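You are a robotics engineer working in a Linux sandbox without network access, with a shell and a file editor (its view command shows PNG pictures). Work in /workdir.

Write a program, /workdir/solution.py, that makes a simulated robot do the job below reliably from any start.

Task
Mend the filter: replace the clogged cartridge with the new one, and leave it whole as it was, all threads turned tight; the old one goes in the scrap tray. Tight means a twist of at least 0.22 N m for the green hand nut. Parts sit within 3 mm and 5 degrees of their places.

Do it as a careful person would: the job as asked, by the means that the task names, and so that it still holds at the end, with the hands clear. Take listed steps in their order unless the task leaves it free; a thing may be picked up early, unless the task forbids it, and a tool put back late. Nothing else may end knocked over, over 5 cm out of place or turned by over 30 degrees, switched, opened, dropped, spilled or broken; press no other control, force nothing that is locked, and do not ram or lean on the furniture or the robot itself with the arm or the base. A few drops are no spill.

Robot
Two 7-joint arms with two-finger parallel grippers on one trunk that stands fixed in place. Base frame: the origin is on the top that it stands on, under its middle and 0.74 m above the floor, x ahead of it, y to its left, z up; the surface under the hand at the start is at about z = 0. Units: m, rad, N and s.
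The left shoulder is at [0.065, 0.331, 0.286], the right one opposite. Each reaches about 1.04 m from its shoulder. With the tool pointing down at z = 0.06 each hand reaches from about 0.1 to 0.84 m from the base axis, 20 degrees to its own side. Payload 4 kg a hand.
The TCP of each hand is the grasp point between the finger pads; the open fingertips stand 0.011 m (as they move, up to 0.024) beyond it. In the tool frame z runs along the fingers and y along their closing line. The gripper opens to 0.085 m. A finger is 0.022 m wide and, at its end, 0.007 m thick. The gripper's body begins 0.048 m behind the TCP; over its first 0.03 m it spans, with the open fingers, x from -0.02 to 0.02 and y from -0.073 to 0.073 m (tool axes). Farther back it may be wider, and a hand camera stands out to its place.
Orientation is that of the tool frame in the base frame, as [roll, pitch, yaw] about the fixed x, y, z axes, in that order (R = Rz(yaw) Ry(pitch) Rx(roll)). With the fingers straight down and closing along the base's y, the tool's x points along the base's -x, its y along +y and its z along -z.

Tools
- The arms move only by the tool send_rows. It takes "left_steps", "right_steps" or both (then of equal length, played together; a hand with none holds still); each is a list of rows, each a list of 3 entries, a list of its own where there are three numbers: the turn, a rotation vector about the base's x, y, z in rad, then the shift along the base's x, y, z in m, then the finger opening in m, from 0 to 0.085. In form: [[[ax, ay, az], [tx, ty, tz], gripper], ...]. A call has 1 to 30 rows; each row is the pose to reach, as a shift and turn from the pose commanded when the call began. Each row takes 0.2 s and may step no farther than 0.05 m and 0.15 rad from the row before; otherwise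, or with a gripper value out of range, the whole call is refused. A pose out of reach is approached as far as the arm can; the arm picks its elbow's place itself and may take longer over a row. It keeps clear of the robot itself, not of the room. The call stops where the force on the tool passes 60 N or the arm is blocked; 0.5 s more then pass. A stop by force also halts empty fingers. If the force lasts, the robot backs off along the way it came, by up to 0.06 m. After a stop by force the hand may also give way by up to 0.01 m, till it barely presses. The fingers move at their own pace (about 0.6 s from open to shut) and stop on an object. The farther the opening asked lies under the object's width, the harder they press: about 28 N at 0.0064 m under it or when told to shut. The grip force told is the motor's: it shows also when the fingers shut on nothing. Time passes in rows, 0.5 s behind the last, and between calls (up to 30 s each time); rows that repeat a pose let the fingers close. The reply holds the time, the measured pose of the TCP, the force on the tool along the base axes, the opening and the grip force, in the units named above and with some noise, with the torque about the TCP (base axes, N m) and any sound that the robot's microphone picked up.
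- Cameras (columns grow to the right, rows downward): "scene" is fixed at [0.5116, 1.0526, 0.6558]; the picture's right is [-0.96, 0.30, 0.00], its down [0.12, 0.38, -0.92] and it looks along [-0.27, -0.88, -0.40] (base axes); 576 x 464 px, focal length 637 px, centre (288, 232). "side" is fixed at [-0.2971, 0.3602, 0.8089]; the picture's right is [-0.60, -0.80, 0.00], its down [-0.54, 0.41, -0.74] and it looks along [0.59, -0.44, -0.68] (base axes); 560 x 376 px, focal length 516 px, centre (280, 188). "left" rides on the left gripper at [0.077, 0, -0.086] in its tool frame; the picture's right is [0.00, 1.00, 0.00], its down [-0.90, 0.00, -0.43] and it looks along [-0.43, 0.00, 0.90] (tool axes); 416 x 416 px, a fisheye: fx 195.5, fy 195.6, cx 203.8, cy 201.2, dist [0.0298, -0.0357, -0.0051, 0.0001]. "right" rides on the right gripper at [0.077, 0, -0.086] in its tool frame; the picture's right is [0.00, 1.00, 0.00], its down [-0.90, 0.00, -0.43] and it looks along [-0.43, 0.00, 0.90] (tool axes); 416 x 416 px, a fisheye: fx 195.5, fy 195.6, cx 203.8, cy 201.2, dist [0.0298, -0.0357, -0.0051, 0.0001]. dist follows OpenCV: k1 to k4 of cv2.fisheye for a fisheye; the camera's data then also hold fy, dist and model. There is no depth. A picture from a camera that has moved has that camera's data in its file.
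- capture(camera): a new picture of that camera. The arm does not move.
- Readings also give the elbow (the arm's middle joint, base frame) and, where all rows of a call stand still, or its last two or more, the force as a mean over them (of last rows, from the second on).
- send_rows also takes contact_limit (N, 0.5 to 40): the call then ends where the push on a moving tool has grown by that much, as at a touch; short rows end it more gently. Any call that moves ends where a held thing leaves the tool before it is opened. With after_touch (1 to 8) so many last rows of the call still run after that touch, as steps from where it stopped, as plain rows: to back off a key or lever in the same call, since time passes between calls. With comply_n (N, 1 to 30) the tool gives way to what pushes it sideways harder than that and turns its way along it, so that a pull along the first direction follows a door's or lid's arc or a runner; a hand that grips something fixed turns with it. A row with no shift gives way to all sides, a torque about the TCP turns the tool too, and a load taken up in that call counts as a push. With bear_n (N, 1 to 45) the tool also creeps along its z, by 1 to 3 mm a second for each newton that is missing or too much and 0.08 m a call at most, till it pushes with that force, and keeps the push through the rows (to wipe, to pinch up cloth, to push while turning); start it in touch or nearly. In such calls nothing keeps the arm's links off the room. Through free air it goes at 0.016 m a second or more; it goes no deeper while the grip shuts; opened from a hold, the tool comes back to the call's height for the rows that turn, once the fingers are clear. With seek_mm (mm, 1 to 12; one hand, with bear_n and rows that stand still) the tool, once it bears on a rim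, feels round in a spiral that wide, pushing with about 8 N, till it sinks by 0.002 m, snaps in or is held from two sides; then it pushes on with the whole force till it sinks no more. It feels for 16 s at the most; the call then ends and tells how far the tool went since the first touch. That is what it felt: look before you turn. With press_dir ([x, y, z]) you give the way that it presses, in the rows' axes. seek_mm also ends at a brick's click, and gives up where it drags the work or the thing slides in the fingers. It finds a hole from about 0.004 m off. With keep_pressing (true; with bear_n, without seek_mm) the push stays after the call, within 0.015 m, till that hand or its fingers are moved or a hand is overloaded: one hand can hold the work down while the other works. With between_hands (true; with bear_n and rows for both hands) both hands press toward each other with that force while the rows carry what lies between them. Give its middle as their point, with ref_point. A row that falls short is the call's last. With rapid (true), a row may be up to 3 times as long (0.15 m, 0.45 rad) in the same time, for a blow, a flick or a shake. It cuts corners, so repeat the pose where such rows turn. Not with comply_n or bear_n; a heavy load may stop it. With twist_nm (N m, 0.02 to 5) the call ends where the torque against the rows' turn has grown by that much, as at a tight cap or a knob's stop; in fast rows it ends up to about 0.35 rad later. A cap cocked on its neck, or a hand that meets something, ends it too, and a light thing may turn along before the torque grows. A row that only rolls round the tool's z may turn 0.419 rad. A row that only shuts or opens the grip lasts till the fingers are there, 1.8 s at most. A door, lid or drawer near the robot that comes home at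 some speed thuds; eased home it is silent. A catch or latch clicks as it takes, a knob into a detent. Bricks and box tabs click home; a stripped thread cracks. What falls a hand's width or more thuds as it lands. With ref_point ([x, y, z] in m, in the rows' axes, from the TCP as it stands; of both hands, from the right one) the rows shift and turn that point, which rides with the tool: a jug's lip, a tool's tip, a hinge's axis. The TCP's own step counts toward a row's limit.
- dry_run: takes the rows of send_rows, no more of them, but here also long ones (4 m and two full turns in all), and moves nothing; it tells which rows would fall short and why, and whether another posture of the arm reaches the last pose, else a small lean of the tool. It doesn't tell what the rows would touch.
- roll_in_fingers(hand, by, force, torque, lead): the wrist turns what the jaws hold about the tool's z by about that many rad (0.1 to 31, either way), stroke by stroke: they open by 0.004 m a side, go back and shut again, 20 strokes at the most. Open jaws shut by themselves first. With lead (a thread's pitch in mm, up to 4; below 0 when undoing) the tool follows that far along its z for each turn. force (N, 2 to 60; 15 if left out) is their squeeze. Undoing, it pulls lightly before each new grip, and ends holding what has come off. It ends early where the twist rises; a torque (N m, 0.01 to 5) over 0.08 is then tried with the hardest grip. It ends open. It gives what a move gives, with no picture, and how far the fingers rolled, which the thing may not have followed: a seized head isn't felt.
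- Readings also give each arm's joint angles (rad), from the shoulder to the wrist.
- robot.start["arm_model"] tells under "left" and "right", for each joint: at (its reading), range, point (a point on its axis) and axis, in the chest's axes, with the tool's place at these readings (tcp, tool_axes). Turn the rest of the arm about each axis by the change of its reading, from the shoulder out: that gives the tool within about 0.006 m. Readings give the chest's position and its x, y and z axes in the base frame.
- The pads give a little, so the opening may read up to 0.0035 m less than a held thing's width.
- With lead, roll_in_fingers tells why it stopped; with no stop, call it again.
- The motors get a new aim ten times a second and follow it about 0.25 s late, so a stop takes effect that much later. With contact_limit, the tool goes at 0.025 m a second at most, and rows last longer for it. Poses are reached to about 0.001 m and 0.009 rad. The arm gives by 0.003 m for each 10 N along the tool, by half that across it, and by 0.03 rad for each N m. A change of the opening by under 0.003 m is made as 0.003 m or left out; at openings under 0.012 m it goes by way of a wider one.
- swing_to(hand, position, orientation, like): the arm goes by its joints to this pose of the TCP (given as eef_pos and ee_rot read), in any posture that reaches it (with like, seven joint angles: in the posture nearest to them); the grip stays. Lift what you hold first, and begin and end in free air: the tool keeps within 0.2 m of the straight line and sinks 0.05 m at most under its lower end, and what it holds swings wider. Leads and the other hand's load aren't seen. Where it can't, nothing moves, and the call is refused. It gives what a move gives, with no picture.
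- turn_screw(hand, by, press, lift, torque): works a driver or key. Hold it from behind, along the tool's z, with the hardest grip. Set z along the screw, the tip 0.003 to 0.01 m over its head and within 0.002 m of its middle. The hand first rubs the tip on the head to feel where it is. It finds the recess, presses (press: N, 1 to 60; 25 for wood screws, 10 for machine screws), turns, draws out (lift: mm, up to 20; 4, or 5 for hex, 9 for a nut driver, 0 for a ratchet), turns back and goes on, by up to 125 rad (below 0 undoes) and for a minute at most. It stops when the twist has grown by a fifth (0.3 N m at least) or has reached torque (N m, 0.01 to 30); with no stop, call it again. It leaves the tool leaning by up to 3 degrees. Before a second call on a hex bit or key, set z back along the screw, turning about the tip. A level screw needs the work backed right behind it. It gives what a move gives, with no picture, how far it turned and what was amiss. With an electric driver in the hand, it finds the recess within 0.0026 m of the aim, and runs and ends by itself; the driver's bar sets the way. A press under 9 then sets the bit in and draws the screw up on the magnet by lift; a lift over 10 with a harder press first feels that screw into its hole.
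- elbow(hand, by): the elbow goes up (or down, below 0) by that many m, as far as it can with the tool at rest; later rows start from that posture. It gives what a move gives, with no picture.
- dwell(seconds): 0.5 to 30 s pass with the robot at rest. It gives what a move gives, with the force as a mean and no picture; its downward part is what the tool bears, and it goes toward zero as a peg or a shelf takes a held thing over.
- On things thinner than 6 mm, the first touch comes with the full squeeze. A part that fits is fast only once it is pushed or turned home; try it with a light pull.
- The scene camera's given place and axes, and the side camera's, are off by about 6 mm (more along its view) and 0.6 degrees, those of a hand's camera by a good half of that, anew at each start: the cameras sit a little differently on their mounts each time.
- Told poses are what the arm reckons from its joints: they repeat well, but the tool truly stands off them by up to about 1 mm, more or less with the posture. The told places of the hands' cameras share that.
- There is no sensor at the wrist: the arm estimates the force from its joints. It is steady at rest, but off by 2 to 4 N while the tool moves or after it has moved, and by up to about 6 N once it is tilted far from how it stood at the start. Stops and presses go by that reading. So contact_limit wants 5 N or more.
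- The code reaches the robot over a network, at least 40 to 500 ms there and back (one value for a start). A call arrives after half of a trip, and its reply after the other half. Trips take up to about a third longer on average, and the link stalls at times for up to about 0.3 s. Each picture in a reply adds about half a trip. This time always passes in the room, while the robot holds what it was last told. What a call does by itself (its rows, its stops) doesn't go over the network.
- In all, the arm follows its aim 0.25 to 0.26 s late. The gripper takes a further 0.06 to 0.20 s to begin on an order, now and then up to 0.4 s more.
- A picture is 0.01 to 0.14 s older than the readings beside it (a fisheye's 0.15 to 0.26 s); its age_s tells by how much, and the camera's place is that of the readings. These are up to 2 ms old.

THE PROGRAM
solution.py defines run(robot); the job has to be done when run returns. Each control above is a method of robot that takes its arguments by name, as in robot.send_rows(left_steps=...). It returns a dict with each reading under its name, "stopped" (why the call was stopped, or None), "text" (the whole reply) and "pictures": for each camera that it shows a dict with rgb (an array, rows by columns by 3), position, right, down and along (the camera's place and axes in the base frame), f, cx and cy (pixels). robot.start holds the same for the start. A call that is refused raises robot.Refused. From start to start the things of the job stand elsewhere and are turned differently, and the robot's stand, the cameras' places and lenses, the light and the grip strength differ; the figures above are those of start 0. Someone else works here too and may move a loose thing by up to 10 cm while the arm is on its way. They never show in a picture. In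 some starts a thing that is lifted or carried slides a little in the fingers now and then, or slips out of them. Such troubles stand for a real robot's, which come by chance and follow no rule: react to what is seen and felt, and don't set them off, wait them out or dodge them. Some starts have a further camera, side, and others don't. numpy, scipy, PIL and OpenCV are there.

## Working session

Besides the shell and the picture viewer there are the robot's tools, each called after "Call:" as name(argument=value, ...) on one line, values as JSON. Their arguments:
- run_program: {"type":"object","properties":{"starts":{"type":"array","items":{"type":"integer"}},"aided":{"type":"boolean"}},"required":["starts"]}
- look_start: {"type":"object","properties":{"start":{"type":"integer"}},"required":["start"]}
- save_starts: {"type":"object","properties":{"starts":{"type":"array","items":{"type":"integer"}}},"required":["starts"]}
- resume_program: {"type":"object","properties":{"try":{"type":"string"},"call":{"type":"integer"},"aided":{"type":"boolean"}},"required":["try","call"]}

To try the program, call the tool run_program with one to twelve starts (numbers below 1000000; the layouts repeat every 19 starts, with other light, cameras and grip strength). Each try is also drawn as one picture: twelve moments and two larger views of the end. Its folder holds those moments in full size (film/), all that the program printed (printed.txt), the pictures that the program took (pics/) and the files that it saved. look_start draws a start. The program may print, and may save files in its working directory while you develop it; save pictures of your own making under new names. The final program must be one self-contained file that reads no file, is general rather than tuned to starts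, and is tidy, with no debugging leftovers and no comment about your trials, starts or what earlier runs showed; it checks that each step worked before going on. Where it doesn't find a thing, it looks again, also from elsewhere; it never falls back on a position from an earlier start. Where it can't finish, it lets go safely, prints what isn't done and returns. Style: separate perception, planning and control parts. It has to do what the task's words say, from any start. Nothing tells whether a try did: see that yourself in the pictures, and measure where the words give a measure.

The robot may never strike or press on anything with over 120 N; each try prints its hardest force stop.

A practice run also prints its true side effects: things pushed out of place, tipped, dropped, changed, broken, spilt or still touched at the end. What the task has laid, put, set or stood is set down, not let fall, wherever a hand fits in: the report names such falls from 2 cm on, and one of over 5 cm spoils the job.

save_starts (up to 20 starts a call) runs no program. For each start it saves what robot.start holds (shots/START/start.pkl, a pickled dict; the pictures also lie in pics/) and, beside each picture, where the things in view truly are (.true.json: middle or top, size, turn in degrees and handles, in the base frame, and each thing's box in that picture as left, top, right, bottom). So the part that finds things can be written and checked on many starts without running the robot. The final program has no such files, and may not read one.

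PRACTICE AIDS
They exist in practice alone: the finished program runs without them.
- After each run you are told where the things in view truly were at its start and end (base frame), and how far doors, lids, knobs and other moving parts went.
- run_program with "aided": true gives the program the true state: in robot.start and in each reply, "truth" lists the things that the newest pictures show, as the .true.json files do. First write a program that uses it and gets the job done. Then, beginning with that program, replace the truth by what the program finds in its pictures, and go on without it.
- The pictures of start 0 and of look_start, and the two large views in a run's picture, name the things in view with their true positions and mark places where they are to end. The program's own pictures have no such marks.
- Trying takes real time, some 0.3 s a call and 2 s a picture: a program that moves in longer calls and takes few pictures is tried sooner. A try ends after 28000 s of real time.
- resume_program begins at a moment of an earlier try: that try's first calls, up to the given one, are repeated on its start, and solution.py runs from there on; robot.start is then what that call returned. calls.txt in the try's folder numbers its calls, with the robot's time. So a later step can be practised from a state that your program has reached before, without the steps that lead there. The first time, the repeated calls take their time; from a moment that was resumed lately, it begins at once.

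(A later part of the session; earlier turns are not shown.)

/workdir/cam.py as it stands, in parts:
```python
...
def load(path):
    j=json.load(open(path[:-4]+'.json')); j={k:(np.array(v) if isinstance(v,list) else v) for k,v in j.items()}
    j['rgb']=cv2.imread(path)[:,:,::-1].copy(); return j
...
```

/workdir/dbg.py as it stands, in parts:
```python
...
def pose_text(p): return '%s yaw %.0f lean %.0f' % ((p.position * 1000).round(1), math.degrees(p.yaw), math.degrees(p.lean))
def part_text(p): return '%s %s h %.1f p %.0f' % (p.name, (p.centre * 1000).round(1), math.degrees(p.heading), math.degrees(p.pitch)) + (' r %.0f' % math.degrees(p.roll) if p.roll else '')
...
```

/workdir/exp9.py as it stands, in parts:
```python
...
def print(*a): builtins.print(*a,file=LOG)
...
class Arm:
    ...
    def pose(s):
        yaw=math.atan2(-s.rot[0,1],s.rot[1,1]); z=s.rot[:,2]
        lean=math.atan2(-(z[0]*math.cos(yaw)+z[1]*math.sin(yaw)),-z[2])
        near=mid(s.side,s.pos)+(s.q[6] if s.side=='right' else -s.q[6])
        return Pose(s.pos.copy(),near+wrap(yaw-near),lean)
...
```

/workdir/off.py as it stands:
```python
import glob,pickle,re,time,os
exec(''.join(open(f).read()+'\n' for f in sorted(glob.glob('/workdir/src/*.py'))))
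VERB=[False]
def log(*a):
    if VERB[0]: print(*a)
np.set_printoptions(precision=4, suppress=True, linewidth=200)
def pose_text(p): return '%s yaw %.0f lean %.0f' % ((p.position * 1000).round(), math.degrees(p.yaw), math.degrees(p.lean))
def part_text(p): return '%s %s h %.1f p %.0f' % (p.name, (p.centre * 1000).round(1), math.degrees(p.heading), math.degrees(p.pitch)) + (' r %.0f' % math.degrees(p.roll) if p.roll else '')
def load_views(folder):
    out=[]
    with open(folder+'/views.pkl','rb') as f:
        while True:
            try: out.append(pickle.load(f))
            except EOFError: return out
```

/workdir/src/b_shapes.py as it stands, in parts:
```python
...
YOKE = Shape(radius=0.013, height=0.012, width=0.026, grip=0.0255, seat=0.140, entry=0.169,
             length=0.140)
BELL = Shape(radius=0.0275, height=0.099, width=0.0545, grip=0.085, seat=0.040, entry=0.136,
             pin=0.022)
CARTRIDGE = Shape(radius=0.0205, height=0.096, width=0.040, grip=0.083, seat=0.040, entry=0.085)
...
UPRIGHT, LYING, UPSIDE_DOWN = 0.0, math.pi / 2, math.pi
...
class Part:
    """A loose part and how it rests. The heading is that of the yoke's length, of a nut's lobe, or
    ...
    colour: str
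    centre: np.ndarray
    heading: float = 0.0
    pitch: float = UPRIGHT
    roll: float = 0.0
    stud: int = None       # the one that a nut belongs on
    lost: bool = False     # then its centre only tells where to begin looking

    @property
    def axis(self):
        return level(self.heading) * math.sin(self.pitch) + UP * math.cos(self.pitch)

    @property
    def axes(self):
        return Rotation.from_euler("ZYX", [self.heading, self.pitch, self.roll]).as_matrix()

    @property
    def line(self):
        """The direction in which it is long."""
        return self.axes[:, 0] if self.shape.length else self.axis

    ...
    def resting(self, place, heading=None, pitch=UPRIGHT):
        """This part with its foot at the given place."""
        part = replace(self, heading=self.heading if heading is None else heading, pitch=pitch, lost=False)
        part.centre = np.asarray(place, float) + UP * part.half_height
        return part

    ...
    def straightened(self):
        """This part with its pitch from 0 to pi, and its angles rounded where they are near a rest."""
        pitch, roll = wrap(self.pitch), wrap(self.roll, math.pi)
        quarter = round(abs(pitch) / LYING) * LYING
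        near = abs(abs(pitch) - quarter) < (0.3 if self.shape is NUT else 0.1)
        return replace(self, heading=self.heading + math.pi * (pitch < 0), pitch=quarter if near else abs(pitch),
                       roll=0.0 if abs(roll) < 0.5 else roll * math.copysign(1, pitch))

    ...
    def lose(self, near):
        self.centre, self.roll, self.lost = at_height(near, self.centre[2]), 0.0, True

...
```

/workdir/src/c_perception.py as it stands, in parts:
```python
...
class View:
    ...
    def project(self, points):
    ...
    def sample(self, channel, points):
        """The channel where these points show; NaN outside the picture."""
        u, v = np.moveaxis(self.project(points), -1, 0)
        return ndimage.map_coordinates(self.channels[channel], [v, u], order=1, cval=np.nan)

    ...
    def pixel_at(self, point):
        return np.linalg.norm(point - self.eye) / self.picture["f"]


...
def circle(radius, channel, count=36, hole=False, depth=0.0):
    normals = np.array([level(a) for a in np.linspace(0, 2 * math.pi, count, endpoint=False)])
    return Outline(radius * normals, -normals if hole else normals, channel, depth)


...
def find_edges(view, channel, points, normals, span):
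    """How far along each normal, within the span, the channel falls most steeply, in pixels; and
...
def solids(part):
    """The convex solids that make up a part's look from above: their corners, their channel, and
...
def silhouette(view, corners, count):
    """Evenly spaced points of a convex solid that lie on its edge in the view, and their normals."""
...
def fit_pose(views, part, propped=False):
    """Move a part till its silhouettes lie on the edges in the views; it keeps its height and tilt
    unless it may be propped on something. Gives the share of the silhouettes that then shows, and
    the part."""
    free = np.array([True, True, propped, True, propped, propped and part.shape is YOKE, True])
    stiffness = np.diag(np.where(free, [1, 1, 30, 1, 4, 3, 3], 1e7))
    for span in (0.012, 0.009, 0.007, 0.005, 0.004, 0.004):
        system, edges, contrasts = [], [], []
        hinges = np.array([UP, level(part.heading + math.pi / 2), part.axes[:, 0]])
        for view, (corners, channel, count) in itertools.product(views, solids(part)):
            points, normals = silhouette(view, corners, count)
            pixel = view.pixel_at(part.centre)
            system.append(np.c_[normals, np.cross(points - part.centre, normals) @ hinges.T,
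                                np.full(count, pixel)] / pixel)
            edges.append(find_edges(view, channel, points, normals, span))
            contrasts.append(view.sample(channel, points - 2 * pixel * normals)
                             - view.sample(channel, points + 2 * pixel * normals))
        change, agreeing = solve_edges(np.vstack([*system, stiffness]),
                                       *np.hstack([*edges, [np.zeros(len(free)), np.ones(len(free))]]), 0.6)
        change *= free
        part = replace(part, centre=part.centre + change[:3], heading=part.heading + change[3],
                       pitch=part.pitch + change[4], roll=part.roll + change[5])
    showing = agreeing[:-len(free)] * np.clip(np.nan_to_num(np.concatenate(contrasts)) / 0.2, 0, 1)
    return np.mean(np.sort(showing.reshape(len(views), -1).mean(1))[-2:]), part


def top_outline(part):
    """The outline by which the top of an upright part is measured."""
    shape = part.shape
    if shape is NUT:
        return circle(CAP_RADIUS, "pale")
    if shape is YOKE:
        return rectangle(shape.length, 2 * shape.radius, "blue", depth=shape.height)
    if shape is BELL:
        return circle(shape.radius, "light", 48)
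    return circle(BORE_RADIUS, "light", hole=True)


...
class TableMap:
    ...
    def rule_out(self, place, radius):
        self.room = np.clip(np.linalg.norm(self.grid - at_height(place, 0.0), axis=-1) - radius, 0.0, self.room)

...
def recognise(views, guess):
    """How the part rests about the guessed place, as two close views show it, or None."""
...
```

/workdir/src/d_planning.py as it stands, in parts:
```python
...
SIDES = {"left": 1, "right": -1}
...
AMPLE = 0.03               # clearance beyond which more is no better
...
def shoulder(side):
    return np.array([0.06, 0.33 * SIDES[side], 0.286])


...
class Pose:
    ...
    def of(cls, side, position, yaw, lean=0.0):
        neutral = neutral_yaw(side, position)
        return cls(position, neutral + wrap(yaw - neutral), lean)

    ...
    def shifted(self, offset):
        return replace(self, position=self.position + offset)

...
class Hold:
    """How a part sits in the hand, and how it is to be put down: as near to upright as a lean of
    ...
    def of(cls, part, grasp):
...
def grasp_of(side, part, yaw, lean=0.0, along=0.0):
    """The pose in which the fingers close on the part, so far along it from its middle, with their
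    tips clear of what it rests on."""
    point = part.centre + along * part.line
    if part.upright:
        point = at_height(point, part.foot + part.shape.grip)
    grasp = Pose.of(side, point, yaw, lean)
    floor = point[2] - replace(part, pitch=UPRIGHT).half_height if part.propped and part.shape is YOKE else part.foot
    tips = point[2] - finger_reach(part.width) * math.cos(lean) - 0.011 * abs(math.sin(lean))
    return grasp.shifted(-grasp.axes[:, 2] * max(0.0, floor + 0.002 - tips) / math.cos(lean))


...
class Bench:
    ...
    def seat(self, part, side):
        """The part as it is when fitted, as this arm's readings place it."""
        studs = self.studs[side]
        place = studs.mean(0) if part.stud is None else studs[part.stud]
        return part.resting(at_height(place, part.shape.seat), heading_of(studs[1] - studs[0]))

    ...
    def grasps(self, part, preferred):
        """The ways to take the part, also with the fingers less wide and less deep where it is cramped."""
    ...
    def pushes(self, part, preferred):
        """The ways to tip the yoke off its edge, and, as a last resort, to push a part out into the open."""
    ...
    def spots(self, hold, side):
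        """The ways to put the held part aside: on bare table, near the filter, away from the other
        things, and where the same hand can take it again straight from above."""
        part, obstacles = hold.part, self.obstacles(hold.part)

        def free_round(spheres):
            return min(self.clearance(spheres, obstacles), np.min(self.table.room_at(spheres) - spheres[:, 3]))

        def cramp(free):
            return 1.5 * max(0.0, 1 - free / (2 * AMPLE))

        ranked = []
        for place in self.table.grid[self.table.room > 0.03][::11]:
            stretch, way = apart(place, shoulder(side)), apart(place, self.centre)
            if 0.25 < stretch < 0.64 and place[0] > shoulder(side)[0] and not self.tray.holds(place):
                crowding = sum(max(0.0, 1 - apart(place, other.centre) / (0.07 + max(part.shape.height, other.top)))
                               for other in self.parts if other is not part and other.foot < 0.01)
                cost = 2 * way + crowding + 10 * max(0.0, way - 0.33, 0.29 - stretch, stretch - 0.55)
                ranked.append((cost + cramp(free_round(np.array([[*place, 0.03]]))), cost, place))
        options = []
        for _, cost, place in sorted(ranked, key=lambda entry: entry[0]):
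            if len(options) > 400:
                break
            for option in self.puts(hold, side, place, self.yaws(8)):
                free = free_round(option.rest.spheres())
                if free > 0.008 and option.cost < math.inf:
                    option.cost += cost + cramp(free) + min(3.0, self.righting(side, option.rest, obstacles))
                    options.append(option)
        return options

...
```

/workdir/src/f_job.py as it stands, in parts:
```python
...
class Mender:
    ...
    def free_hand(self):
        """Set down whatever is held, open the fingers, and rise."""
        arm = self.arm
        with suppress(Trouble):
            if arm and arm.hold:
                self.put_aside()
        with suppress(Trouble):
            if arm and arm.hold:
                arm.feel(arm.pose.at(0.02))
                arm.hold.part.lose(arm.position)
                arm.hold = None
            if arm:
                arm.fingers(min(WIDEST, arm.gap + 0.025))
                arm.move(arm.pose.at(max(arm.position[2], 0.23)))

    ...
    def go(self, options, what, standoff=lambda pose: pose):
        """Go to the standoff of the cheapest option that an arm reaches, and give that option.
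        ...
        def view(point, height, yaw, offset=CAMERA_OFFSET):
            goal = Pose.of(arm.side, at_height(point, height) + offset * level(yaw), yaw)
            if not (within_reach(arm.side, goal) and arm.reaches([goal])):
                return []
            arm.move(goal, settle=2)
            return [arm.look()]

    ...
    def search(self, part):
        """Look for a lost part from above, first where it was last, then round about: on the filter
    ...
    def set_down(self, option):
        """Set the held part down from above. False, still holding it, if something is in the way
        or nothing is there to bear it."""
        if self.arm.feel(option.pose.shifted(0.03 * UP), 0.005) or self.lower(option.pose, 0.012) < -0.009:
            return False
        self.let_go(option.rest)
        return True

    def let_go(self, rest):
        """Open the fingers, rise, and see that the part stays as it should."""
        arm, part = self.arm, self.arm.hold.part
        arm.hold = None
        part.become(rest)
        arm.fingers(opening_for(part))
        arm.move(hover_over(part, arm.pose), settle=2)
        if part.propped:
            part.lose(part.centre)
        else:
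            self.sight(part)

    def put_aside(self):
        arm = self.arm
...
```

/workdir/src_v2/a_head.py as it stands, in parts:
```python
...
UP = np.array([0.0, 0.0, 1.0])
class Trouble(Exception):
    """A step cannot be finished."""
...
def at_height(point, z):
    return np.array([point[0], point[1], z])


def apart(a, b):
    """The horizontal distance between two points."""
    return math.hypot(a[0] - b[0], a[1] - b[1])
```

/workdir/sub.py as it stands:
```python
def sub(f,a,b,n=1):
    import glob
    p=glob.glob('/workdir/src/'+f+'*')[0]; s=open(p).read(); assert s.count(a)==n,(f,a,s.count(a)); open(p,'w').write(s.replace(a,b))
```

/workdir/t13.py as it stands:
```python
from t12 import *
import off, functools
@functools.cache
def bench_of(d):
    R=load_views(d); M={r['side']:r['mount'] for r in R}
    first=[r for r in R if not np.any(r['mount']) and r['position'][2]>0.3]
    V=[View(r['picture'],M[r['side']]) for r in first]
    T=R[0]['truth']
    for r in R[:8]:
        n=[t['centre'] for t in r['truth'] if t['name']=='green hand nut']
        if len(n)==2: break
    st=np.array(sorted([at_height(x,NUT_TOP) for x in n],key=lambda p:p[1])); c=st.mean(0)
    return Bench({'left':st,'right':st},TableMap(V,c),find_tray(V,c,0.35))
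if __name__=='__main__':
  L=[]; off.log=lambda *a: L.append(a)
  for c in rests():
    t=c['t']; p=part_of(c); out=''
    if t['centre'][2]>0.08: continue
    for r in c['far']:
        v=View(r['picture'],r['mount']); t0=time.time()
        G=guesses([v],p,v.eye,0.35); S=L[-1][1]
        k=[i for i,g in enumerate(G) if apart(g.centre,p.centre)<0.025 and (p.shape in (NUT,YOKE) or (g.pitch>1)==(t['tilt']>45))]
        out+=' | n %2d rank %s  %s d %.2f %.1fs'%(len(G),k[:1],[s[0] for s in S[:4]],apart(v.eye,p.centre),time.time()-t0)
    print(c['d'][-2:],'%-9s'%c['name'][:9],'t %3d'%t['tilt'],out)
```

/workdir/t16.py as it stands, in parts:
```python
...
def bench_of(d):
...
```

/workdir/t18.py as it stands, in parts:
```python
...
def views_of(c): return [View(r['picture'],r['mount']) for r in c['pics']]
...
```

```bash
cd /workdir && cat > /tmp/e2.py <<'EOF'
from sub import sub
sub('c', '''def find_edges(view, channel, points, normals, span):
    """How far along each normal, within the span, the channel falls most steeply, in pixels; and
    how sharp that edge is, from 0 to 1."""
''', '''def find_edges(view, channel, points, normals, span, signs=1.0):
    """How far along each normal, within the span, the channel times the sign falls most steeply,
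    in pixels; and how sharp that edge is, from 0 to 1."""
''')
sub('c', '''    profiles = view.sample(channel, points[:, None] + offsets[:, None] * normals[:, None])
''', '''    profiles = (signs * view.sample(channel, points + offsets[:, None, None] * normals)).T
''')
sub('c', '''            edges.append(find_edges(view, channel, points, normals, span))
            contrasts.append(view.sample(channel, points - 2 * pixel * normals)
                             - view.sample(channel, points + 2 * pixel * normals))
''', '''            signs = view.outshone(points, normals, span) if propped and channel == "light" else 1.0
            edges.append(find_edges(view, channel, points, normals, span, signs))
            contrasts.append(signs * (view.sample(channel, points - 2 * pixel * normals)
                                      - view.sample(channel, points + 2 * pixel * normals)))
''')
sub('c', '''    def clear_of_fingers(self''', '''    def outshone(self, points, normals, span):
        """-1 where a light thing's edge has something still lighter behind it, else 1."""
        inside, outside = (self.sample("light", points + side * span * normals) for side in (-1, 1))
        return np.where(outside > np.maximum(inside, np.percentile(self.channels["light"], 50) + 0.5), -1.0, 1.0)

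    def clear_of_fingers(self''')
EOF
PYTHONPATH=. python /tmp/e2.py; cat > t20.py <<'EOF'
from t18 import *
import sys
def cases():
    for c in pickle.load(open('insp.pkl','rb')):
        name,centre,h,p=c['guess']; g=Part(name,BELL if name=='bell' else CARTRIDGE,'light',centre,h,p); c['guess']=g
        yield c
if __name__=='__main__':
    L=[]; off.log=lambda *a: L.append(a)
    neg=[]
    for c in cases():
        g=c['guess']
        if g.pitch==0 and len(sys.argv)<2: continue
        L.clear(); t0=time.time(); p=recognise(views_of(c),g); s=[a for a in L if 'recognise' in a[0]]
        if c['pos']: print(c['folder'][5:],[r['n'] for r in c['pics']],part_text(g),'|',s and ' '.join(s[0]).strip(),bool(p),'%.1fs'%(time.time()-t0))
        elif s: neg.append((float(s[0][0].split()[-1]),c['folder'][-3:],[r['n'] for r in c['pics']],s[0][1]))
    for n in sorted(neg)[::-1][:8]: print(n)
EOF
python t20.py
```

```text
016_start44 [49, 50] bell [183.1 100.9  67.2] h 60.0 p 90 | recognise 0.15 bell [178.2  99.3  67.2] h 56.7 p 90 False 3.6s
016_start44 [74, 75] new cartridge [366.1 129.6  20. ] h 12.0 p 90 | recognise 1.00 new cartridge [363.1 127.1  20. ] h 8.7 p 90 True 0.2s
016_start45 [74, 75] bell [376.9 -91.7  27.3] h 132.0 p 90 | recognise 0.86 bell [374.7 -89.9  27.3] h 312.3 p 90 True 0.5s
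016_start55 [44, 45] bell [ 6.  89.8 27.3] h 174.0 p 90 | recognise 0.71 bell [ 9.  91.3 27.3] h 170.1 p 90 True 4.5s
016_start55 [48, 49] bell [ 8.  91.5 27.3] h 174.0 p 90 | recognise 0.72 bell [ 8.8 91.4 27.3] h 170.1 p 90 True 4.7s
017_start98 [33, 34] bell [303.6   7.9  27.3] h 174.0 p 90 | recognise 0.69 bell [300.8   6.9  27.3] h 175.1 p 90 True 4.7s
017_start98 [39, 40] bell [303.5   6.9  27.3] h 0.0 p 90 | recognise 0.68 bell [300.7   6.9  27.3] h -4.8 p 90 True 4.6s
017_start98 [45, 46] bell [ 367.5 -294.6   27.3] h 174.0 p 90 | recognise 0.90 bell [ 362.  -293.6   27.3] h 176.2 p 90 True 0.5s
019_start110 [43, 44] bell [334.6  94.9  27.2] h 174.0 p 90 | recognise 0.43 bell [329.1  99.5  54.8] h 356.2 p 43 False 4.9s
019_start110 [48, 49] bell [337.4 108.9  27.2] h 12.0 p 90 | recognise 0.31 bell [331.9  99.9  56. ] h 177.9 p 135 False 5.1s
019_start110 [63, 64] bell [353.6 100.5  27.2] h 0.0 p 90 | recognise 0.42 bell [331.7 100.   55.2] h 177.8 p 133 False 4.7s
019_start110 [65, 66] bell [367.6  72.5  27.2] h 90.0 p 90 | recognise 0.19 bell [373.5  86.6  27.2] h 102.9 p 90 False 4.4s
019_start110 [69, 70] bell [345.7  84.4  27.2] h 174.0 p 90 | recognise 0.26 bell [331.6  98.6  53.3] h 177.6 p 133 False 5.0s
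019_start110 [91, 92] bell [360.4 108.9  27.2] h 150.0 p 90 | recognise 0.24 bell [360.2 105.   27.2] h 161.7 p 90 False 3.9s
019_start110 [104, 105] bell [337.4  94.9  27.2] h 174.0 p 90 | recognise 0.47 bell [329.4  99.6  54.7] h 356.4 p 44 False 4.2s
019_start110 [124, 125] bell [350.8 100.5  27.2] h 6.0 p 90 | recognise 0.42 bell [330.3  99.7  54.8] h -2.9 p 44 False 4.5s
019_start110 [165, 166] bell [334.6  94.9  27.2] h 174.0 p 90 | recognise 0.42 bell [329.9  99.6  54. ] h 356.8 p 44 False 4.2s
019_start110 [185, 186] bell [350.8 100.5  27.2] h 6.0 p 90 | recognise 0.44 bell [329.4  99.9  54.5] h -2.8 p 44 False 4.5s
019_start110 [191, 192] bell [345.7  84.4  27.2] h 174.0 p 90 | recognise 0.24 bell [338.   94.9  37.7] h 353.1 p 76 False 4.1s
019_start110 [252, 253] bell [351.3  76.   27.2] h 132.0 p 90 | recognise 0.22 bell [347.5  84.   27.2] h 316.3 p 90 False 4.5s
019_start110 [307, 308] bell [356.4  97.7  27.2] h 0.0 p 90 | recognise 0.45 bell [332.1  99.8  54.5] h -2.1 p 49 False 4.7s
019_start110 [311, 312] bell [351.3  76.   27.2] h 132.0 p 90 | recognise 0.22 bell [356.4  77.2  27.2] h 299.3 p 90 False 3.2s
(0.41, '110', [180, 181], 'bell [ 304.  -297.1   27.2] h -1.5 p 90')
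(0.38, '110', [294, 295], 'bell [ 256.  -236.8   27.2] h 87.2 p 90')
(0.36, 't43', [206, 207], 'bell [167.  -66.4  27.3] h 90.5 p 90')
(0.36, 't43', [116, 117], 'bell [169.4 -61.7  22.9] h 88.9 p 84')
(0.35, 't43', [191, 192], 'bell [170.2 -65.5  27.3] h 90.2 p 90')
(0.33, 't43', [141, 142], 'bell [171.    6.   27.3] h 269.6 p 90')
(0.33, 't43', [46, 47], 'bell [182.5 -75.4  27.3] h -0.4 p 90')
(0.33, '110', [304, 305], 'bell [ 307.3 -210.8   27.2] h 177.6 p 90')
```

```bash
cd /workdir && cat > t21.py <<'EOF'
from t20 import *
ims=[]
for c in cases():
    if [r['n'] for r in c['pics']] in ([63,64],[43,44],[69,70]) and c['folder'].endswith('110'):
        p=Part('bell',BELL,'light',np.array([0.3294,0.0996,0.0547]),math.radians(-3),math.radians(44))
        for v in views_of(c):
            u=v.project(p.centre).round().astype(int); K=5; h=45
            pad=np.pad(v.picture['rgb'][...,::-1],((h,h),(h,h),(0,0)))
            im=cv2.resize(pad[u[1]:u[1]+2*h,u[0]:u[0]+2*h],None,fx=K,fy=K,interpolation=cv2.INTER_CUBIC)
            for corners,ch,count in solids(p):
                pts,nr=silhouette(v,corners,count); px=v.pixel_at(p.centre)
                con=v.sample(ch,pts-2*px*nr)-v.sample(ch,pts+2*px*nr)
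                for q,k in zip(v.project(pts),con):
                    col=(0,255,0) if k>0.15 else (0,0,255) if k<-0.15 else (255,128,0)
                    cv2.circle(im,tuple(((q-u+h+0.5)*K).round().astype(int).tolist()),2,col,-1)
            ims.append(im)
cv2.imwrite('v/a.png',np.vstack([np.hstack(ims[:3]),np.hstack(ims[3:6])]))
EOF
python t21.py
```

```text
(no output)
```

View /workdir/v/a.png

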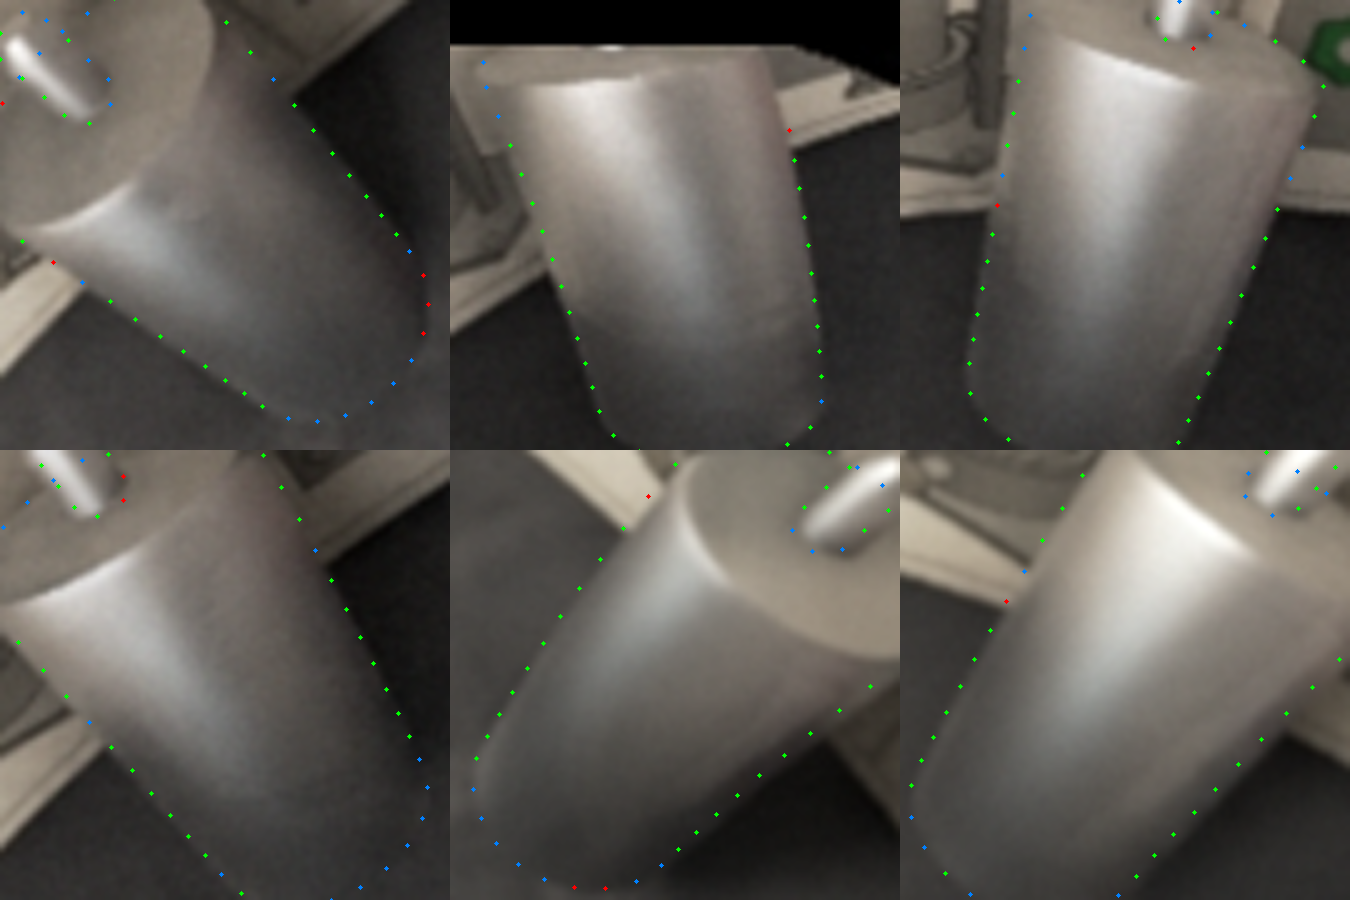

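```bash
cd /workdir && cat > /tmp/e3.py <<'EOF'
from sub import sub
sub('c', '''def find_edges(view, channel, points, normals, span, signs=1.0):
    """How far along each normal, within the span, the channel times the sign falls most steeply,
    in pixels; and how sharp that edge is, from 0 to 1."""
''','''def find_edges(view, channel, points, normals, span):
    """How far along each normal, within the span, the channel falls most steeply, in pixels; and
    how sharp that edge is, from 0 to 1."""
''')
sub('c', '''    profiles = (signs * view.sample(channel, points + offsets[:, None, None] * normals)).T
''', '''    profiles = view.sample(channel, points[:, None] + offsets[:, None] * normals[:, None])
''')
sub('c', '''            signs = view.outshone(points, normals, span) if propped and channel == "light" else 1.0
            edges.append(find_edges(view, channel, points, normals, span, signs))
            contrasts.append(signs * (view.sample(channel, points - 2 * pixel * normals)
                                      - view.sample(channel, points + 2 * pixel * normals)))
''', '''            edges.append(find_edges(view, channel, points, normals, span))
            contrasts.append(view.sample(channel, points - 2 * pixel * normals)
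                             - view.sample(channel, points + 2 * pixel * normals))
''')
sub('c', '''    def outshone(self, points, normals, span):
        """-1 where a light thing's edge has something still lighter behind it, else 1."""
        inside, outside = (self.sample("light", points + side * span * normals) for side in (-1, 1))
        return np.where(outside > np.maximum(inside, np.percentile(self.channels["light"], 50) + 0.5), -1.0, 1.0)

    def clear_of_fingers(self''', '''    def clear_of_fingers(self''')
EOF
PYTHONPATH=. python /tmp/e3.py; cat > t22.py <<'EOF'
from t20 import *
def evenness(view, part):
    sight=view.eye-part.centre; across=np.cross(part.axis,sight); across/=np.linalg.norm(across); facing=np.cross(across,part.axis)
    a=np.linspace(-1,1,9)[:,None]
    ring=part.centre+part.shape.radius*(np.cos(a)*facing+np.sin(a)*across)
    g=view.sample('light',ring+np.linspace(-0.4,0.4,11)[:,None,None]*part.shape.height*part.axis)
    return np.mean(np.all(abs(np.diff(g,2,axis=0))<0.12,axis=0)), np.nanmean(abs(np.diff(g,2,axis=0))<0.06)
rows=[]
for c in cases():
    g=c['guess']; V=views_of(c); foot=at_height(g.centre,g.foot)
    if g.pitch==0: continue
    rests=[g.resting(foot+s*g.line,g.heading+t,g.pitch) for s in (0,0.012,-0.012) for t in (0,math.pi)]
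    F=[fit_pose(V,r) for r in rests]
    for rest,(lift,tilt) in itertools.product(rests,[(0.005, 0.0), (0.03, 0.0),(0.02, 0.45), (0.02, -0.45)]):
        s,p=fit_pose(V,replace(rest,centre=rest.centre+lift*UP,pitch=rest.pitch+tilt),True)
        if g.foot-0.01<p.foot<g.foot+0.05: F.append((s,p.straightened()))
    F=[(s,p,np.mean([evenness(v,p) for v in V],axis=0)) for s,p in F]
    rows.append((c['pos'],c['folder'][-3:],[r['n'] for r in c['pics']],[(s,part_text(p),e) for s,p,e in F]))
pickle.dump(rows,open('rows.pkl','wb'))
for pos in (True,False):
    R=[(max(F,key=lambda f:f[0]),a,b) for p,a,b,F in rows if p==pos]
    for f,a,b in sorted(R,key=lambda r:-r[0][0])[:22]: print(pos,a,b,'%.2f'%f[0],f[1],f[2].round(2))
EOF
python t22.py
```

```text
True t44 [74, 75] 1.00 new cartridge [363.1 127.1  20. ] h 8.7 p 90 [0.17 0.33]
True t98 [45, 46] 0.90 bell [ 362.  -293.6   27.3] h 176.2 p 90 [0.94 0.91]
True t45 [74, 75] 0.88 bell [374.8 -89.8  28.9] h 312.3 p 90 [1.   0.96]
True t55 [44, 45] 0.73 bell [ 9.4 91.2 28.3] h 170.0 p 90 [0.5  0.79]
True t55 [48, 49] 0.72 bell [ 9.  91.4 28.8] h 170.1 p 90 [0.28 0.68]
True t98 [33, 34] 0.71 bell [301.    6.9  27.2] h 175.1 p 90 [0.94 0.91]
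True t98 [39, 40] 0.71 bell [301.2   6.8  27.3] h -4.9 p 90 [0.94 0.91]
True 110 [307, 308] 0.60 bell [329.3  99.8  54.4] h -2.8 p 43 [0.78 0.8 ]
True 110 [63, 64] 0.59 bell [329.5 100.   55.1] h -2.5 p 44 [0.72 0.72]
True 110 [124, 125] 0.53 bell [329.3  99.7  54.2] h -3.1 p 44 [0.72 0.78]
True 110 [185, 186] 0.52 bell [329.1 100.   54.7] h 177.4 p 137 [0.67 0.8 ]
True 110 [48, 49] 0.51 bell [329.2 100.   53.3] h 178.1 p 136 [0.83 0.75]
True 110 [104, 105] 0.51 bell [329.3  99.5  54. ] h 176.9 p 137 [0.78 0.78]
True 110 [43, 44] 0.49 bell [329.4  99.6  54.8] h 177.2 p 137 [0.78 0.8 ]
True 110 [165, 166] 0.48 bell [329.5  99.6  53.8] h 356.6 p 44 [0.61 0.78]
True 110 [69, 70] 0.29 bell [336.3 100.1  46.5] h 182.0 p 111 [0.   0.67]
True 110 [191, 192] 0.28 bell [351.2  91.6  45.4] h 347.7 p 119 [0.11 0.45]
True 110 [91, 92] 0.24 bell [360.2 105.   27.2] h 161.7 p 90 [0.   0.35]
True 110 [65, 66] 0.22 bell [363.8  80.4  37.2] h 270.8 p 114 [0.   0.29]
True 110 [311, 312] 0.22 bell [356.4  77.2  27.2] h 299.3 p 90 [0.  0.3]
True 110 [252, 253] 0.22 bell [347.5  84.   27.2] h 316.3 p 90 [0.   0.32]
True t44 [49, 50] 0.17 bell [184.4 100.1  85.9] h 247.4 p 106 [0.   0.22]
False 110 [294, 295] 0.48 bell [ 254.6 -255.1   24.2] h 268.1 p 90 [0.39 0.53]
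False 110 [304, 305] 0.41 bell [ 310.4 -209.    23.7] h 357.7 p 90 [0.17 0.54]
False 110 [180, 181] 0.41 bell [ 304.  -297.1   27.2] h -1.5 p 90 [0.   0.25]
False 110 [60, 61] 0.39 bell [ 298.8 -207.1   23.3] h 178.3 p 90 [0.28 0.47]
False t43 [206, 207] 0.36 bell [167.  -66.4  27.3] h 90.5 p 90 [0.  0.3]
False t43 [191, 192] 0.35 bell [170.2 -65.5  27.3] h 90.2 p 90 [0.   0.32]
False 110 [58, 59] 0.34 bell [204.4 -90.9  53.5] h 0.7 p 107 [0.   0.22]
False t43 [319, 320] 0.34 bell [183.6  30.2  29.6] h 1.6 p 81 [0.  0.3]
False t43 [104, 105] 0.34 bell [203.1  30.6  38.9] h 177.0 p 68 [0.   0.33]
False t43 [139, 140] 0.34 bell [183.3  29.9  27. ] h 1.5 p 79 [0.   0.31]
False t43 [46, 47] 0.33 bell [182.5 -75.4  27.3] h -0.4 p 90 [0.   0.28]
False t43 [141, 142] 0.33 bell [171.    6.   27.3] h 269.6 p 90 [0.   0.33]
False t43 [116, 117] 0.33 bell [169.2 -64.9  27.3] h 89.6 p 90 [0.   0.29]
False t43 [259, 260] 0.33 bell [184.2  29.8  26.3] h 1.6 p 80 [0.   0.33]
False t43 [264, 265] 0.33 bell [180.6 -88.3  29.8] h 179.9 p 90 [0.   0.25]
False 110 [84, 85] 0.33 bell [183.3  15.9  34.8] h -1.3 p 90 [0.  0.3]
False t43 [331, 332] 0.32 bell [185.4  30.2  27.3] h -0.2 p 90 [0.   0.33]
False t43 [84, 85] 0.32 bell [180.3 -88.9  31.8] h 180.4 p 90 [0.   0.25]
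False 110 [111, 112] 0.32 bell [183.7 -74.4  31.3] h 362.6 p 78 [0.   0.33]
False t43 [81, 82] 0.32 bell [184.   29.8  27.1] h 1.9 p 80 [0.   0.31]
False t43 [204, 205] 0.32 bell [180.9 -88.7  31. ] h -1.0 p 90 [0.   0.25]
False t43 [144, 145] 0.31 bell [199.3 -88.8  27.6] h -0.1 p 98 [0.   0.28]
```

```bash
cd /workdir && cat > /tmp/e4.py <<'EOF'
from sub import sub
sub('c', '''def top_outline(part):
''', '''def smoothness(view, part):
    """The share of a round part's near side on which the light varies smoothly along its axis."""
    across = np.cross(part.axis, view.eye - part.centre)
    across *= part.shape.radius / np.linalg.norm(across)
    angles = np.linspace(-1, 1, 9)[:, None]
    arc = part.centre + np.sin(angles) * across + np.cos(angles) * np.cross(across, part.axis)
    light = view.sample("light", arc + np.linspace(-0.4, 0.4, 11)[:, None, None] * part.shape.height * part.axis)
    return np.mean(abs(np.diff(light, 2, axis=0)) < 0.06)


def top_outline(part):
''')
sub('c', '''    showing = agreeing[:-len(free)] * np.clip(np.nan_to_num(np.concatenate(contrasts)) / 0.2, 0, 1)
    return np.mean(np.sort(showing.reshape(len(views), -1).mean(1))[-2:]), part
''', '''    showing = agreeing[:-len(free)] * np.clip(np.nan_to_num(np.concatenate(contrasts)) / 0.2, 0, 1)
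    if part.shape is BELL:
        showing = showing * (0.6 + np.mean([smoothness(view, part) for view in views]))
    return showing.mean(), part
''')
sub('c', '''    unless it may be propped on something. Gives the share of the silhouettes that then shows, and
    the part."""
''', '''    unless it may be propped on something. Gives the share of the silhouettes that then shows, and
    the part. The bell mirrors its surroundings and has faint edges, so its smooth wall counts too."""
''')
sub('f', '''        if part.propped:
            part.lose(part.centre)
        else:
            self.sight(part)
''', '''        if part.upright:
            self.sight(part)
        else:
            part.lose(part.centre)
''')
sub('f', '''        arm = self.arm
        for _ in range(4):
            option = self.go(self.bench.spots(arm.hold, arm.side), "a free spot",
                             lambda pose: pose.shifted(0.13 * UP))
            if self.set_down(option):
                return
            self.bench.table.rule_out(option.rest.centre, 0.06)
        raise Trouble(f"there is no spot for the {arm.hold.part.name}")
''', '''        arm, part = self.arm, self.arm.hold.part
        for _ in range(4):
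            option = self.go(self.bench.spots(arm.hold, arm.side), "a free spot",
                             lambda pose: pose.shifted(0.13 * UP))
            if self.set_down(option):
                if part.lost:
                    self.search(part)
                return
            self.bench.table.rule_out(option.rest.centre, 0.06)
        raise Trouble(f"there is no spot for the {part.name}")
''')
sub('b', '''    @property
    def propped(self):
        return self.pitch not in (UPRIGHT, LYING, UPSIDE_DOWN)

''', '')
sub('d', '''replace(part, pitch=UPRIGHT).half_height if part.propped and part.shape is YOKE else part.foot''', '''replace(part, pitch=UPRIGHT).half_height if part.shape is YOKE and part.pitch else part.foot''')
sub('d', '''            return 1.5 * max(0.0, 1 - free / (2 * AMPLE))
''', '''            return 1.5 * max(0.0, 1 - free / max(2 * AMPLE, part.shape.height))
''')
sub('d', '''                cost = 2 * way + crowding + 10 * max(0.0, way - 0.33, 0.29 - stretch, stretch - 0.55)
''', '''                squeeze = max(0.29 - stretch, 0.22 - min(apart(place, shoulder(other)) for other in SIDES))
                cost = 2 * way + crowding + 10 * max(0.0, way - 0.33, squeeze, stretch - 0.55)
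''')
EOF
PYTHONPATH=. python /tmp/e4.py; grep -n "fit_pose(" src/*.py; python t20.py; cat t15.py; cat t16.py
```

```text
src/c_perception.py:200:def fit_pose(views, part, propped=False):
src/c_perception.py:271:        share, seen = fit_pose([view], part)
src/c_perception.py:422:    fits = [fit_pose(views, rest) for rest in rests]
src/c_perception.py:427:            share, part = fit_pose(views, start, True)
016_start44 [49, 50] bell [183.1 100.9  67.2] h 60.0 p 90 | recognise 0.13 bell [178.2  99.3  67.2] h 56.7 p 90 False 2.5s
016_start44 [74, 75] new cartridge [366.1 129.6  20. ] h 12.0 p 90 | recognise 1.00 new cartridge [363.1 127.1  20. ] h 8.7 p 90 True 0.2s
016_start45 [74, 75] bell [376.9 -91.7  27.3] h 132.0 p 90 | recognise 1.34 bell [374.7 -89.9  27.3] h 312.3 p 90 True 0.6s
016_start55 [44, 45] bell [ 6.  89.8 27.3] h 174.0 p 90 | recognise 0.97 bell [ 9.  91.3 27.3] h 170.1 p 90 True 0.5s
016_start55 [48, 49] bell [ 8.  91.5 27.3] h 174.0 p 90 | recognise 0.92 bell [ 8.8 91.4 27.3] h 170.1 p 90 True 0.6s
017_start98 [33, 34] bell [303.6   7.9  27.3] h 174.0 p 90 | recognise 1.04 bell [300.8   6.9  27.3] h 175.1 p 90 True 0.5s
017_start98 [39, 40] bell [303.5   6.9  27.3] h 0.0 p 90 | recognise 1.04 bell [300.7   6.9  27.3] h -4.8 p 90 True 0.6s
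017_start98 [45, 46] bell [ 367.5 -294.6   27.3] h 174.0 p 90 | recognise 1.36 bell [ 362.  -293.6   27.3] h 176.2 p 90 True 0.5s
019_start110 [43, 44] bell [334.6  94.9  27.2] h 174.0 p 90 | recognise 0.58 bell [329.4  99.6  54.8] h 177.2 p 137 True 2.3s
019_start110 [48, 49] bell [337.4 108.9  27.2] h 12.0 p 90 | recognise 0.60 bell [329.2 100.   53.3] h 178.1 p 136 True 2.5s
019_start110 [63, 64] bell [353.6 100.5  27.2] h 0.0 p 90 | recognise 0.67 bell [329.5 100.   55.1] h -2.5 p 44 True 2.2s
019_start110 [65, 66] bell [367.6  72.5  27.2] h 90.0 p 90 | recognise 0.17 bell [373.5  86.6  27.2] h 102.9 p 90 False 2.4s
019_start110 [69, 70] bell [345.7  84.4  27.2] h 174.0 p 90 | recognise 0.27 bell [336.3 100.1  46.5] h 182.0 p 111 False 2.4s
019_start110 [91, 92] bell [360.4 108.9  27.2] h 150.0 p 90 | recognise 0.23 bell [360.2 105.   27.2] h 161.7 p 90 False 2.4s
019_start110 [104, 105] bell [337.4  94.9  27.2] h 174.0 p 90 | recognise 0.62 bell [329.7  99.7  53.9] h 177.8 p 136 True 2.3s
019_start110 [124, 125] bell [350.8 100.5  27.2] h 6.0 p 90 | recognise 0.63 bell [329.3  99.7  54.2] h -3.1 p 44 True 2.5s
019_start110 [165, 166] bell [334.6  94.9  27.2] h 174.0 p 90 | recognise 0.56 bell [329.5  99.6  53.8] h 356.6 p 44 True 2.5s
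019_start110 [185, 186] bell [350.8 100.5  27.2] h 6.0 p 90 | recognise 0.63 bell [329.1  99.9  54.7] h -3.0 p 44 True 2.4s
019_start110 [191, 192] bell [345.7  84.4  27.2] h 174.0 p 90 | recognise 0.27 bell [347.   92.9  27.2] h 170.8 p 90 False 2.4s
019_start110 [252, 253] bell [351.3  76.   27.2] h 132.0 p 90 | recognise 0.20 bell [347.5  84.   27.2] h 316.3 p 90 False 2.0s
019_start110 [307, 308] bell [356.4  97.7  27.2] h 0.0 p 90 | recognise 0.74 bell [329.3  99.8  54.4] h -2.8 p 43 True 2.6s
019_start110 [311, 312] bell [351.3  76.   27.2] h 132.0 p 90 | recognise 0.21 bell [347.4  84.7  27.2] h 316.7 p 90 False 2.4s
(0.46, '110', [294, 295], 'bell [ 254.6 -255.1   24.2] h 268.1 p 90')
(0.4, 't43', [266, 267], 'bell [ 220.3 -258.2   27.3] h 359.8 p 90')
(0.4, '110', [304, 305], 'bell [ 307.3 -210.8   27.2] h 177.6 p 90')
(0.35, '110', [180, 181], 'bell [ 304.  -297.1   27.2] h -1.5 p 90')
(0.34, '110', [60, 61], 'bell [ 298.3 -207.7   27.2] h 357.9 p 90')
(0.32, 't43', [206, 207], 'bell [167.  -66.4  27.3] h 90.5 p 90')
(0.32, 't43', [191, 192], 'bell [170.2 -65.5  27.3] h 90.2 p 90')
(0.31, 't43', [141, 142], 'bell [171.    6.   27.3] h 269.6 p 90')
# offline: spots for a nominal sequence on stored layouts
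from t13 import *
import sys
seen=set()
for d in sorted(glob.glob('runs/01[3-6]_start*'),reverse=True):
    lay=int(d.split('start')[1])%19
    if lay in seen or not os.path.exists(d+'/views.pkl'): continue
    try: b=bench_of(d)
    except Exception as e: continue
    seen.add(lay)
    new=[x for r in load_views(d)[:14] for x in r['truth'] if x['name']=='new cartridge'][0]
    P=[b.seat(Part(nm,sh,'x',np.zeros(3),stud=st),'left') for nm,sh,st in (('rnut',NUT,0),('lnut',NUT,1),('yoke',YOKE,None),('bell',BELL,None),('old',CARTRIDGE,None))]
    N=Part('new',CARTRIDGE,'light',np.array(new['centre'])); N=N.resting(at_height(N.centre,0)); b.parts=P+[N]
    main=max(SIDES,key=lambda s:apart(shoulder(s),b.tray.centre)); out=''
    for p in P[:4]:
        g=min(b.grasps(p,main),key=lambda o:o.cost); h=Hold.of(p,g.pose); O=b.spots(h,g.side)
        if not O: out+=' NONE'; continue
        o=min(O,key=lambda o:o.cost); p.become(o.rest); out+=' %s(%4.0f,%4.0f)%.1f'%(g.side[0],*(o.rest.centre[:2]*1000),o.cost)
    g=min(b.grasps(N,main),key=lambda o:o.cost)
    print('%2d'%lay,main[0],'w %.2f %.2f x %.2f'%(b.width['left'],b.width['right'],b.table.extent([1,0,0])),'f',(b.centre[:2]*1000).round(),out,'new',g.side[0],'%.1f'%g.cost,(N.centre[:2]*1000).round(),round(g.pose.lean,2))
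# bench from an unaided run (no truth): parse the survey line
from off import *
import functools
@functools.cache
def bench_of(d):
    R=load_views(d); M={r['side']:r['mount'] for r in R}
    first=[r for r in R if not np.any(r['mount']) and r['position'][2]>0.3]
    V=[View(r['picture'],M[r['side']]) for r in first]
    s=open(d+'/log.txt').read(); i=s.index('survey {'); t=s[i:s.index('STEP',i)]
    n=[float(x) for x in re.findall(r'-?\d+\.\d*',t)]
    st=np.array(n[6:12]).reshape(2,3); c=st.mean(0)
    b=Bench({'left':st,'right':np.array(n[:6]).reshape(2,3)},TableMap(V,c),find_tray(V,c,0.35)); b.V=V; b.newc=np.array(n[-4:-1])
    return b
def draw(b,d):
    t=b.table
    plans=np.array([np.where(v.clear_of_fingers(t.grid),v.sample('light',t.grid),np.nan) for v in b.V])
    g=np.nan_to_num(np.exp(np.nanmedian(plans,0))-20).clip(0,255)
    im=np.stack([g,g,g],-1)
    im[...,1]+=(t.room>0.03)*60+(t.room>0)*30; im[...,2]+=(t.foreign>0)*70+(t.foreign>0.04)*60
    im=cv2.resize(im.clip(0,255).astype(np.uint8)[::-1,::-1],None,fx=3,fy=3,interpolation=cv2.INTER_NEAREST)
    def px(p):
        c=(np.array(p[:2])-t.grid[0,0,:2])/t.CELL; n=len(t.grid)-1
        return int((n-c[1])*3),int((n-c[0])*3)
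    for x,y,r,top in b.obstacles():
        if r!=0.012: cv2.circle(im,px((x,y)),max(1,int(r/t.CELL*3)),(255,200,0),1)
    for s in SIDES:
        for r in (0.25,0.64): cv2.circle(im,px(shoulder(s)),int(r/t.CELL*3),(0,255,255) if s=='left' else (255,0,255),1)
    im=im[140:560].copy(); cv2.putText(im,d,(4,16),0,0.5,(0,255,255),1); return im
if __name__=='__main__':
    import sys,warnings; warnings.simplefilter('ignore')
    ims=[draw(bench_of('runs/'+d),d) for d in sys.argv[1:]]
    while len(ims)%2: ims.append(ims[0]*0)
    cv2.imwrite('v/a.png',np.vstack([np.hstack(ims[i:i+2]) for i in range(0,len(ims),2)]))
```

```bash
cd /workdir && cat > t23.py <<'EOF'
from t16 import *
import warnings; warnings.simplefilter('ignore')
b=bench_of('runs/019_start110')
N=b.seat(Part('new',CARTRIDGE,'light',np.zeros(3)),'left'); Y=Part('yoke',YOKE,'blue',np.array([0.3,-0.081,0.006]),math.pi/2)
for h,pi in ((-3,44),(177,137)):
    p=Part('bell',BELL,'light',np.array([0.3294,0.0996,0.0547]),math.radians(h),math.radians(pi)); b.parts=[N,Y,p]
    O=sorted([o for o in b.grasps(p,'left')+b.pushes(p,'left') if o.cost<math.inf],key=lambda o:o.cost); print(len(O))
    for o in O[:6]:
        H=Hold.of(o.rest,o.pose); print('%.2f'%o.cost,o.side,pose_text(o.pose),o.push,'-> lean %.0f pitch %.0f'%(math.degrees(H.lean),math.degrees(H.pitch)))
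EOF
python t23.py; python t15.py 2>/dev/null
```

```text
48
4.23 left [312. 101.  37.] yaw -3 lean -26 None -> lean 20 pitch 90
4.28 left [312. 101.  37.] yaw 177 lean 26 None -> lean -20 pitch 90
4.34 left [312. 101.  37.] yaw -3 lean -17 None -> lean 29 pitch 90
4.35 left [329. 100.  55.] yaw -3 lean -34 None -> lean 12 pitch 90
4.40 left [329. 100.  55.] yaw 177 lean 34 None -> lean -12 pitch 90
4.43 left [329. 100.  55.] yaw -3 lean -26 None -> lean 20 pitch 90
46
4.24 left [312. 100.  36.] yaw -3 lean -26 None -> lean 21 pitch 90
4.30 left [312. 100.  36.] yaw 177 lean 26 None -> lean -21 pitch 90
4.35 left [329. 100.  55.] yaw -3 lean -34 None -> lean 13 pitch 90
4.36 left [312. 100.  36.] yaw -3 lean -17 None -> lean 30 pitch 90
4.40 left [329. 100.  55.] yaw 177 lean 34 None -> lean -13 pitch 90
4.43 left [329. 100.  55.] yaw -3 lean -26 None -> lean 21 pitch 90
17 r w 0.58 0.71 x 0.34 f [111. -70.]  r( 271, -75)0.4 r( 296,  10)1.3 r( 271,-465)1.9 r(  71, 115)1.8 new l 0.9 [ 135. -212.] 0.0
 7 l w 0.62 0.52 x 0.53 f [189. -30.]  l( 364,-110)0.4 l(  64,-145)1.3 l( 414,-185)1.6 l( 279, 110)1.7 new r 0.8 [186. 186.] 0.0
 6 l w 0.72 0.42 x 0.53 f [189.  70.]  l( 369,-130)0.7 l( 344, -40)0.7 l( 334, 345)0.9 l(  64,-160)2.0 new l 0.0 [321. 137.] 0.0
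 5 l w 0.56 0.53 x 0.53 f [189. -30.]  l( 349,-105)0.4 l( 444,-125)1.1 l( 384,-220)1.8 l( 284,  40)1.7 new r 0.8 [192. 224.] 0.0
 3 l w 0.62 0.53 x 0.53 f [189. -30.]  l( 204,-245)1.0 l(  64,-175)1.2 l( 304, 270)2.1 l(  84,  70)2.3 new l 0.0 [284. 100.] 0.0
 2 l w 0.67 0.47 x 0.53 f [139.  20.]  l( 439, -90)0.9 l( 209,-265)1.2 l( 339,-245)2.1 l( 274,  35)1.7 new l 0.0 [228. 160.] 0.0
15 l w 0.62 0.53 x 0.52 f [189. -30.]  l(  69,-145)1.4 l( 299, -90)1.4 l( 284,  70)2.0 l(  84,  80)2.3 new r 0.8 [218. 196.] 0.0
12 l w 0.64 0.47 x 0.53 f [139.  20.]  l( 299,-110)0.4 l( 224,-190)0.5 l( 389,-130)0.8 l( 244,  70)1.5 new r 0.8 [133. 182.] 0.0
10 l w 0.67 0.47 x 0.52 f [189.  20.]  l( 164,-160)0.7 l( 294, 150)0.8 l( 319,  35)1.7 l(  64,-150)2.3 new r 0.8 [213. 279.] 0.0
 9 l w 0.72 0.42 x 0.53 f [189.  70.]  l( 154,-135)0.5 l( 319,  15)0.9 l( 209,-265)1.3 l( 299, 130)1.7 new r 0.9 [162. 231.] 0.0
 8 r w 0.42 0.70 x 0.34 f [111. -70.]  r( 266, -60)0.3 r( 286,  50)1.0 r( 256,-145)1.8 r( 296, 115)2.5 new l 1.1 [ 157. -246.] 0.0
14 l w 0.72 0.42 x 0.54 f [189.  70.]  l( 394,-100)0.5 l( 314, -15)1.2 l( 429,-190)1.8 l(  79,-145)1.9 new l 3.1 [ 57. 237.] -0.45
16 l w 0.72 0.42 x 0.52 f [189.  70.]  l( 304,-130)0.5 l( 304, 220)0.7 l( 319, 380)1.0 l( 304, 110)1.9 new r 0.9 [ 39. 185.] 0.0
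 4 l w 0.67 0.47 x 0.53 f [189.  20.]  l( 389,-160)1.0 l(  74,-135)1.5 l( 244, 155)2.0 l( 329,-170)2.6 new l 0.2 [89. 76.] 0.0
 1 l w 0.72 0.42 x 0.52 f [189.  70.]  l( 299,-145)0.5 l( 309, -20)1.0 l( 389,-195)1.4 l( 309,  90)2.2 new l 0.1 [270. 219.] 0.0
```

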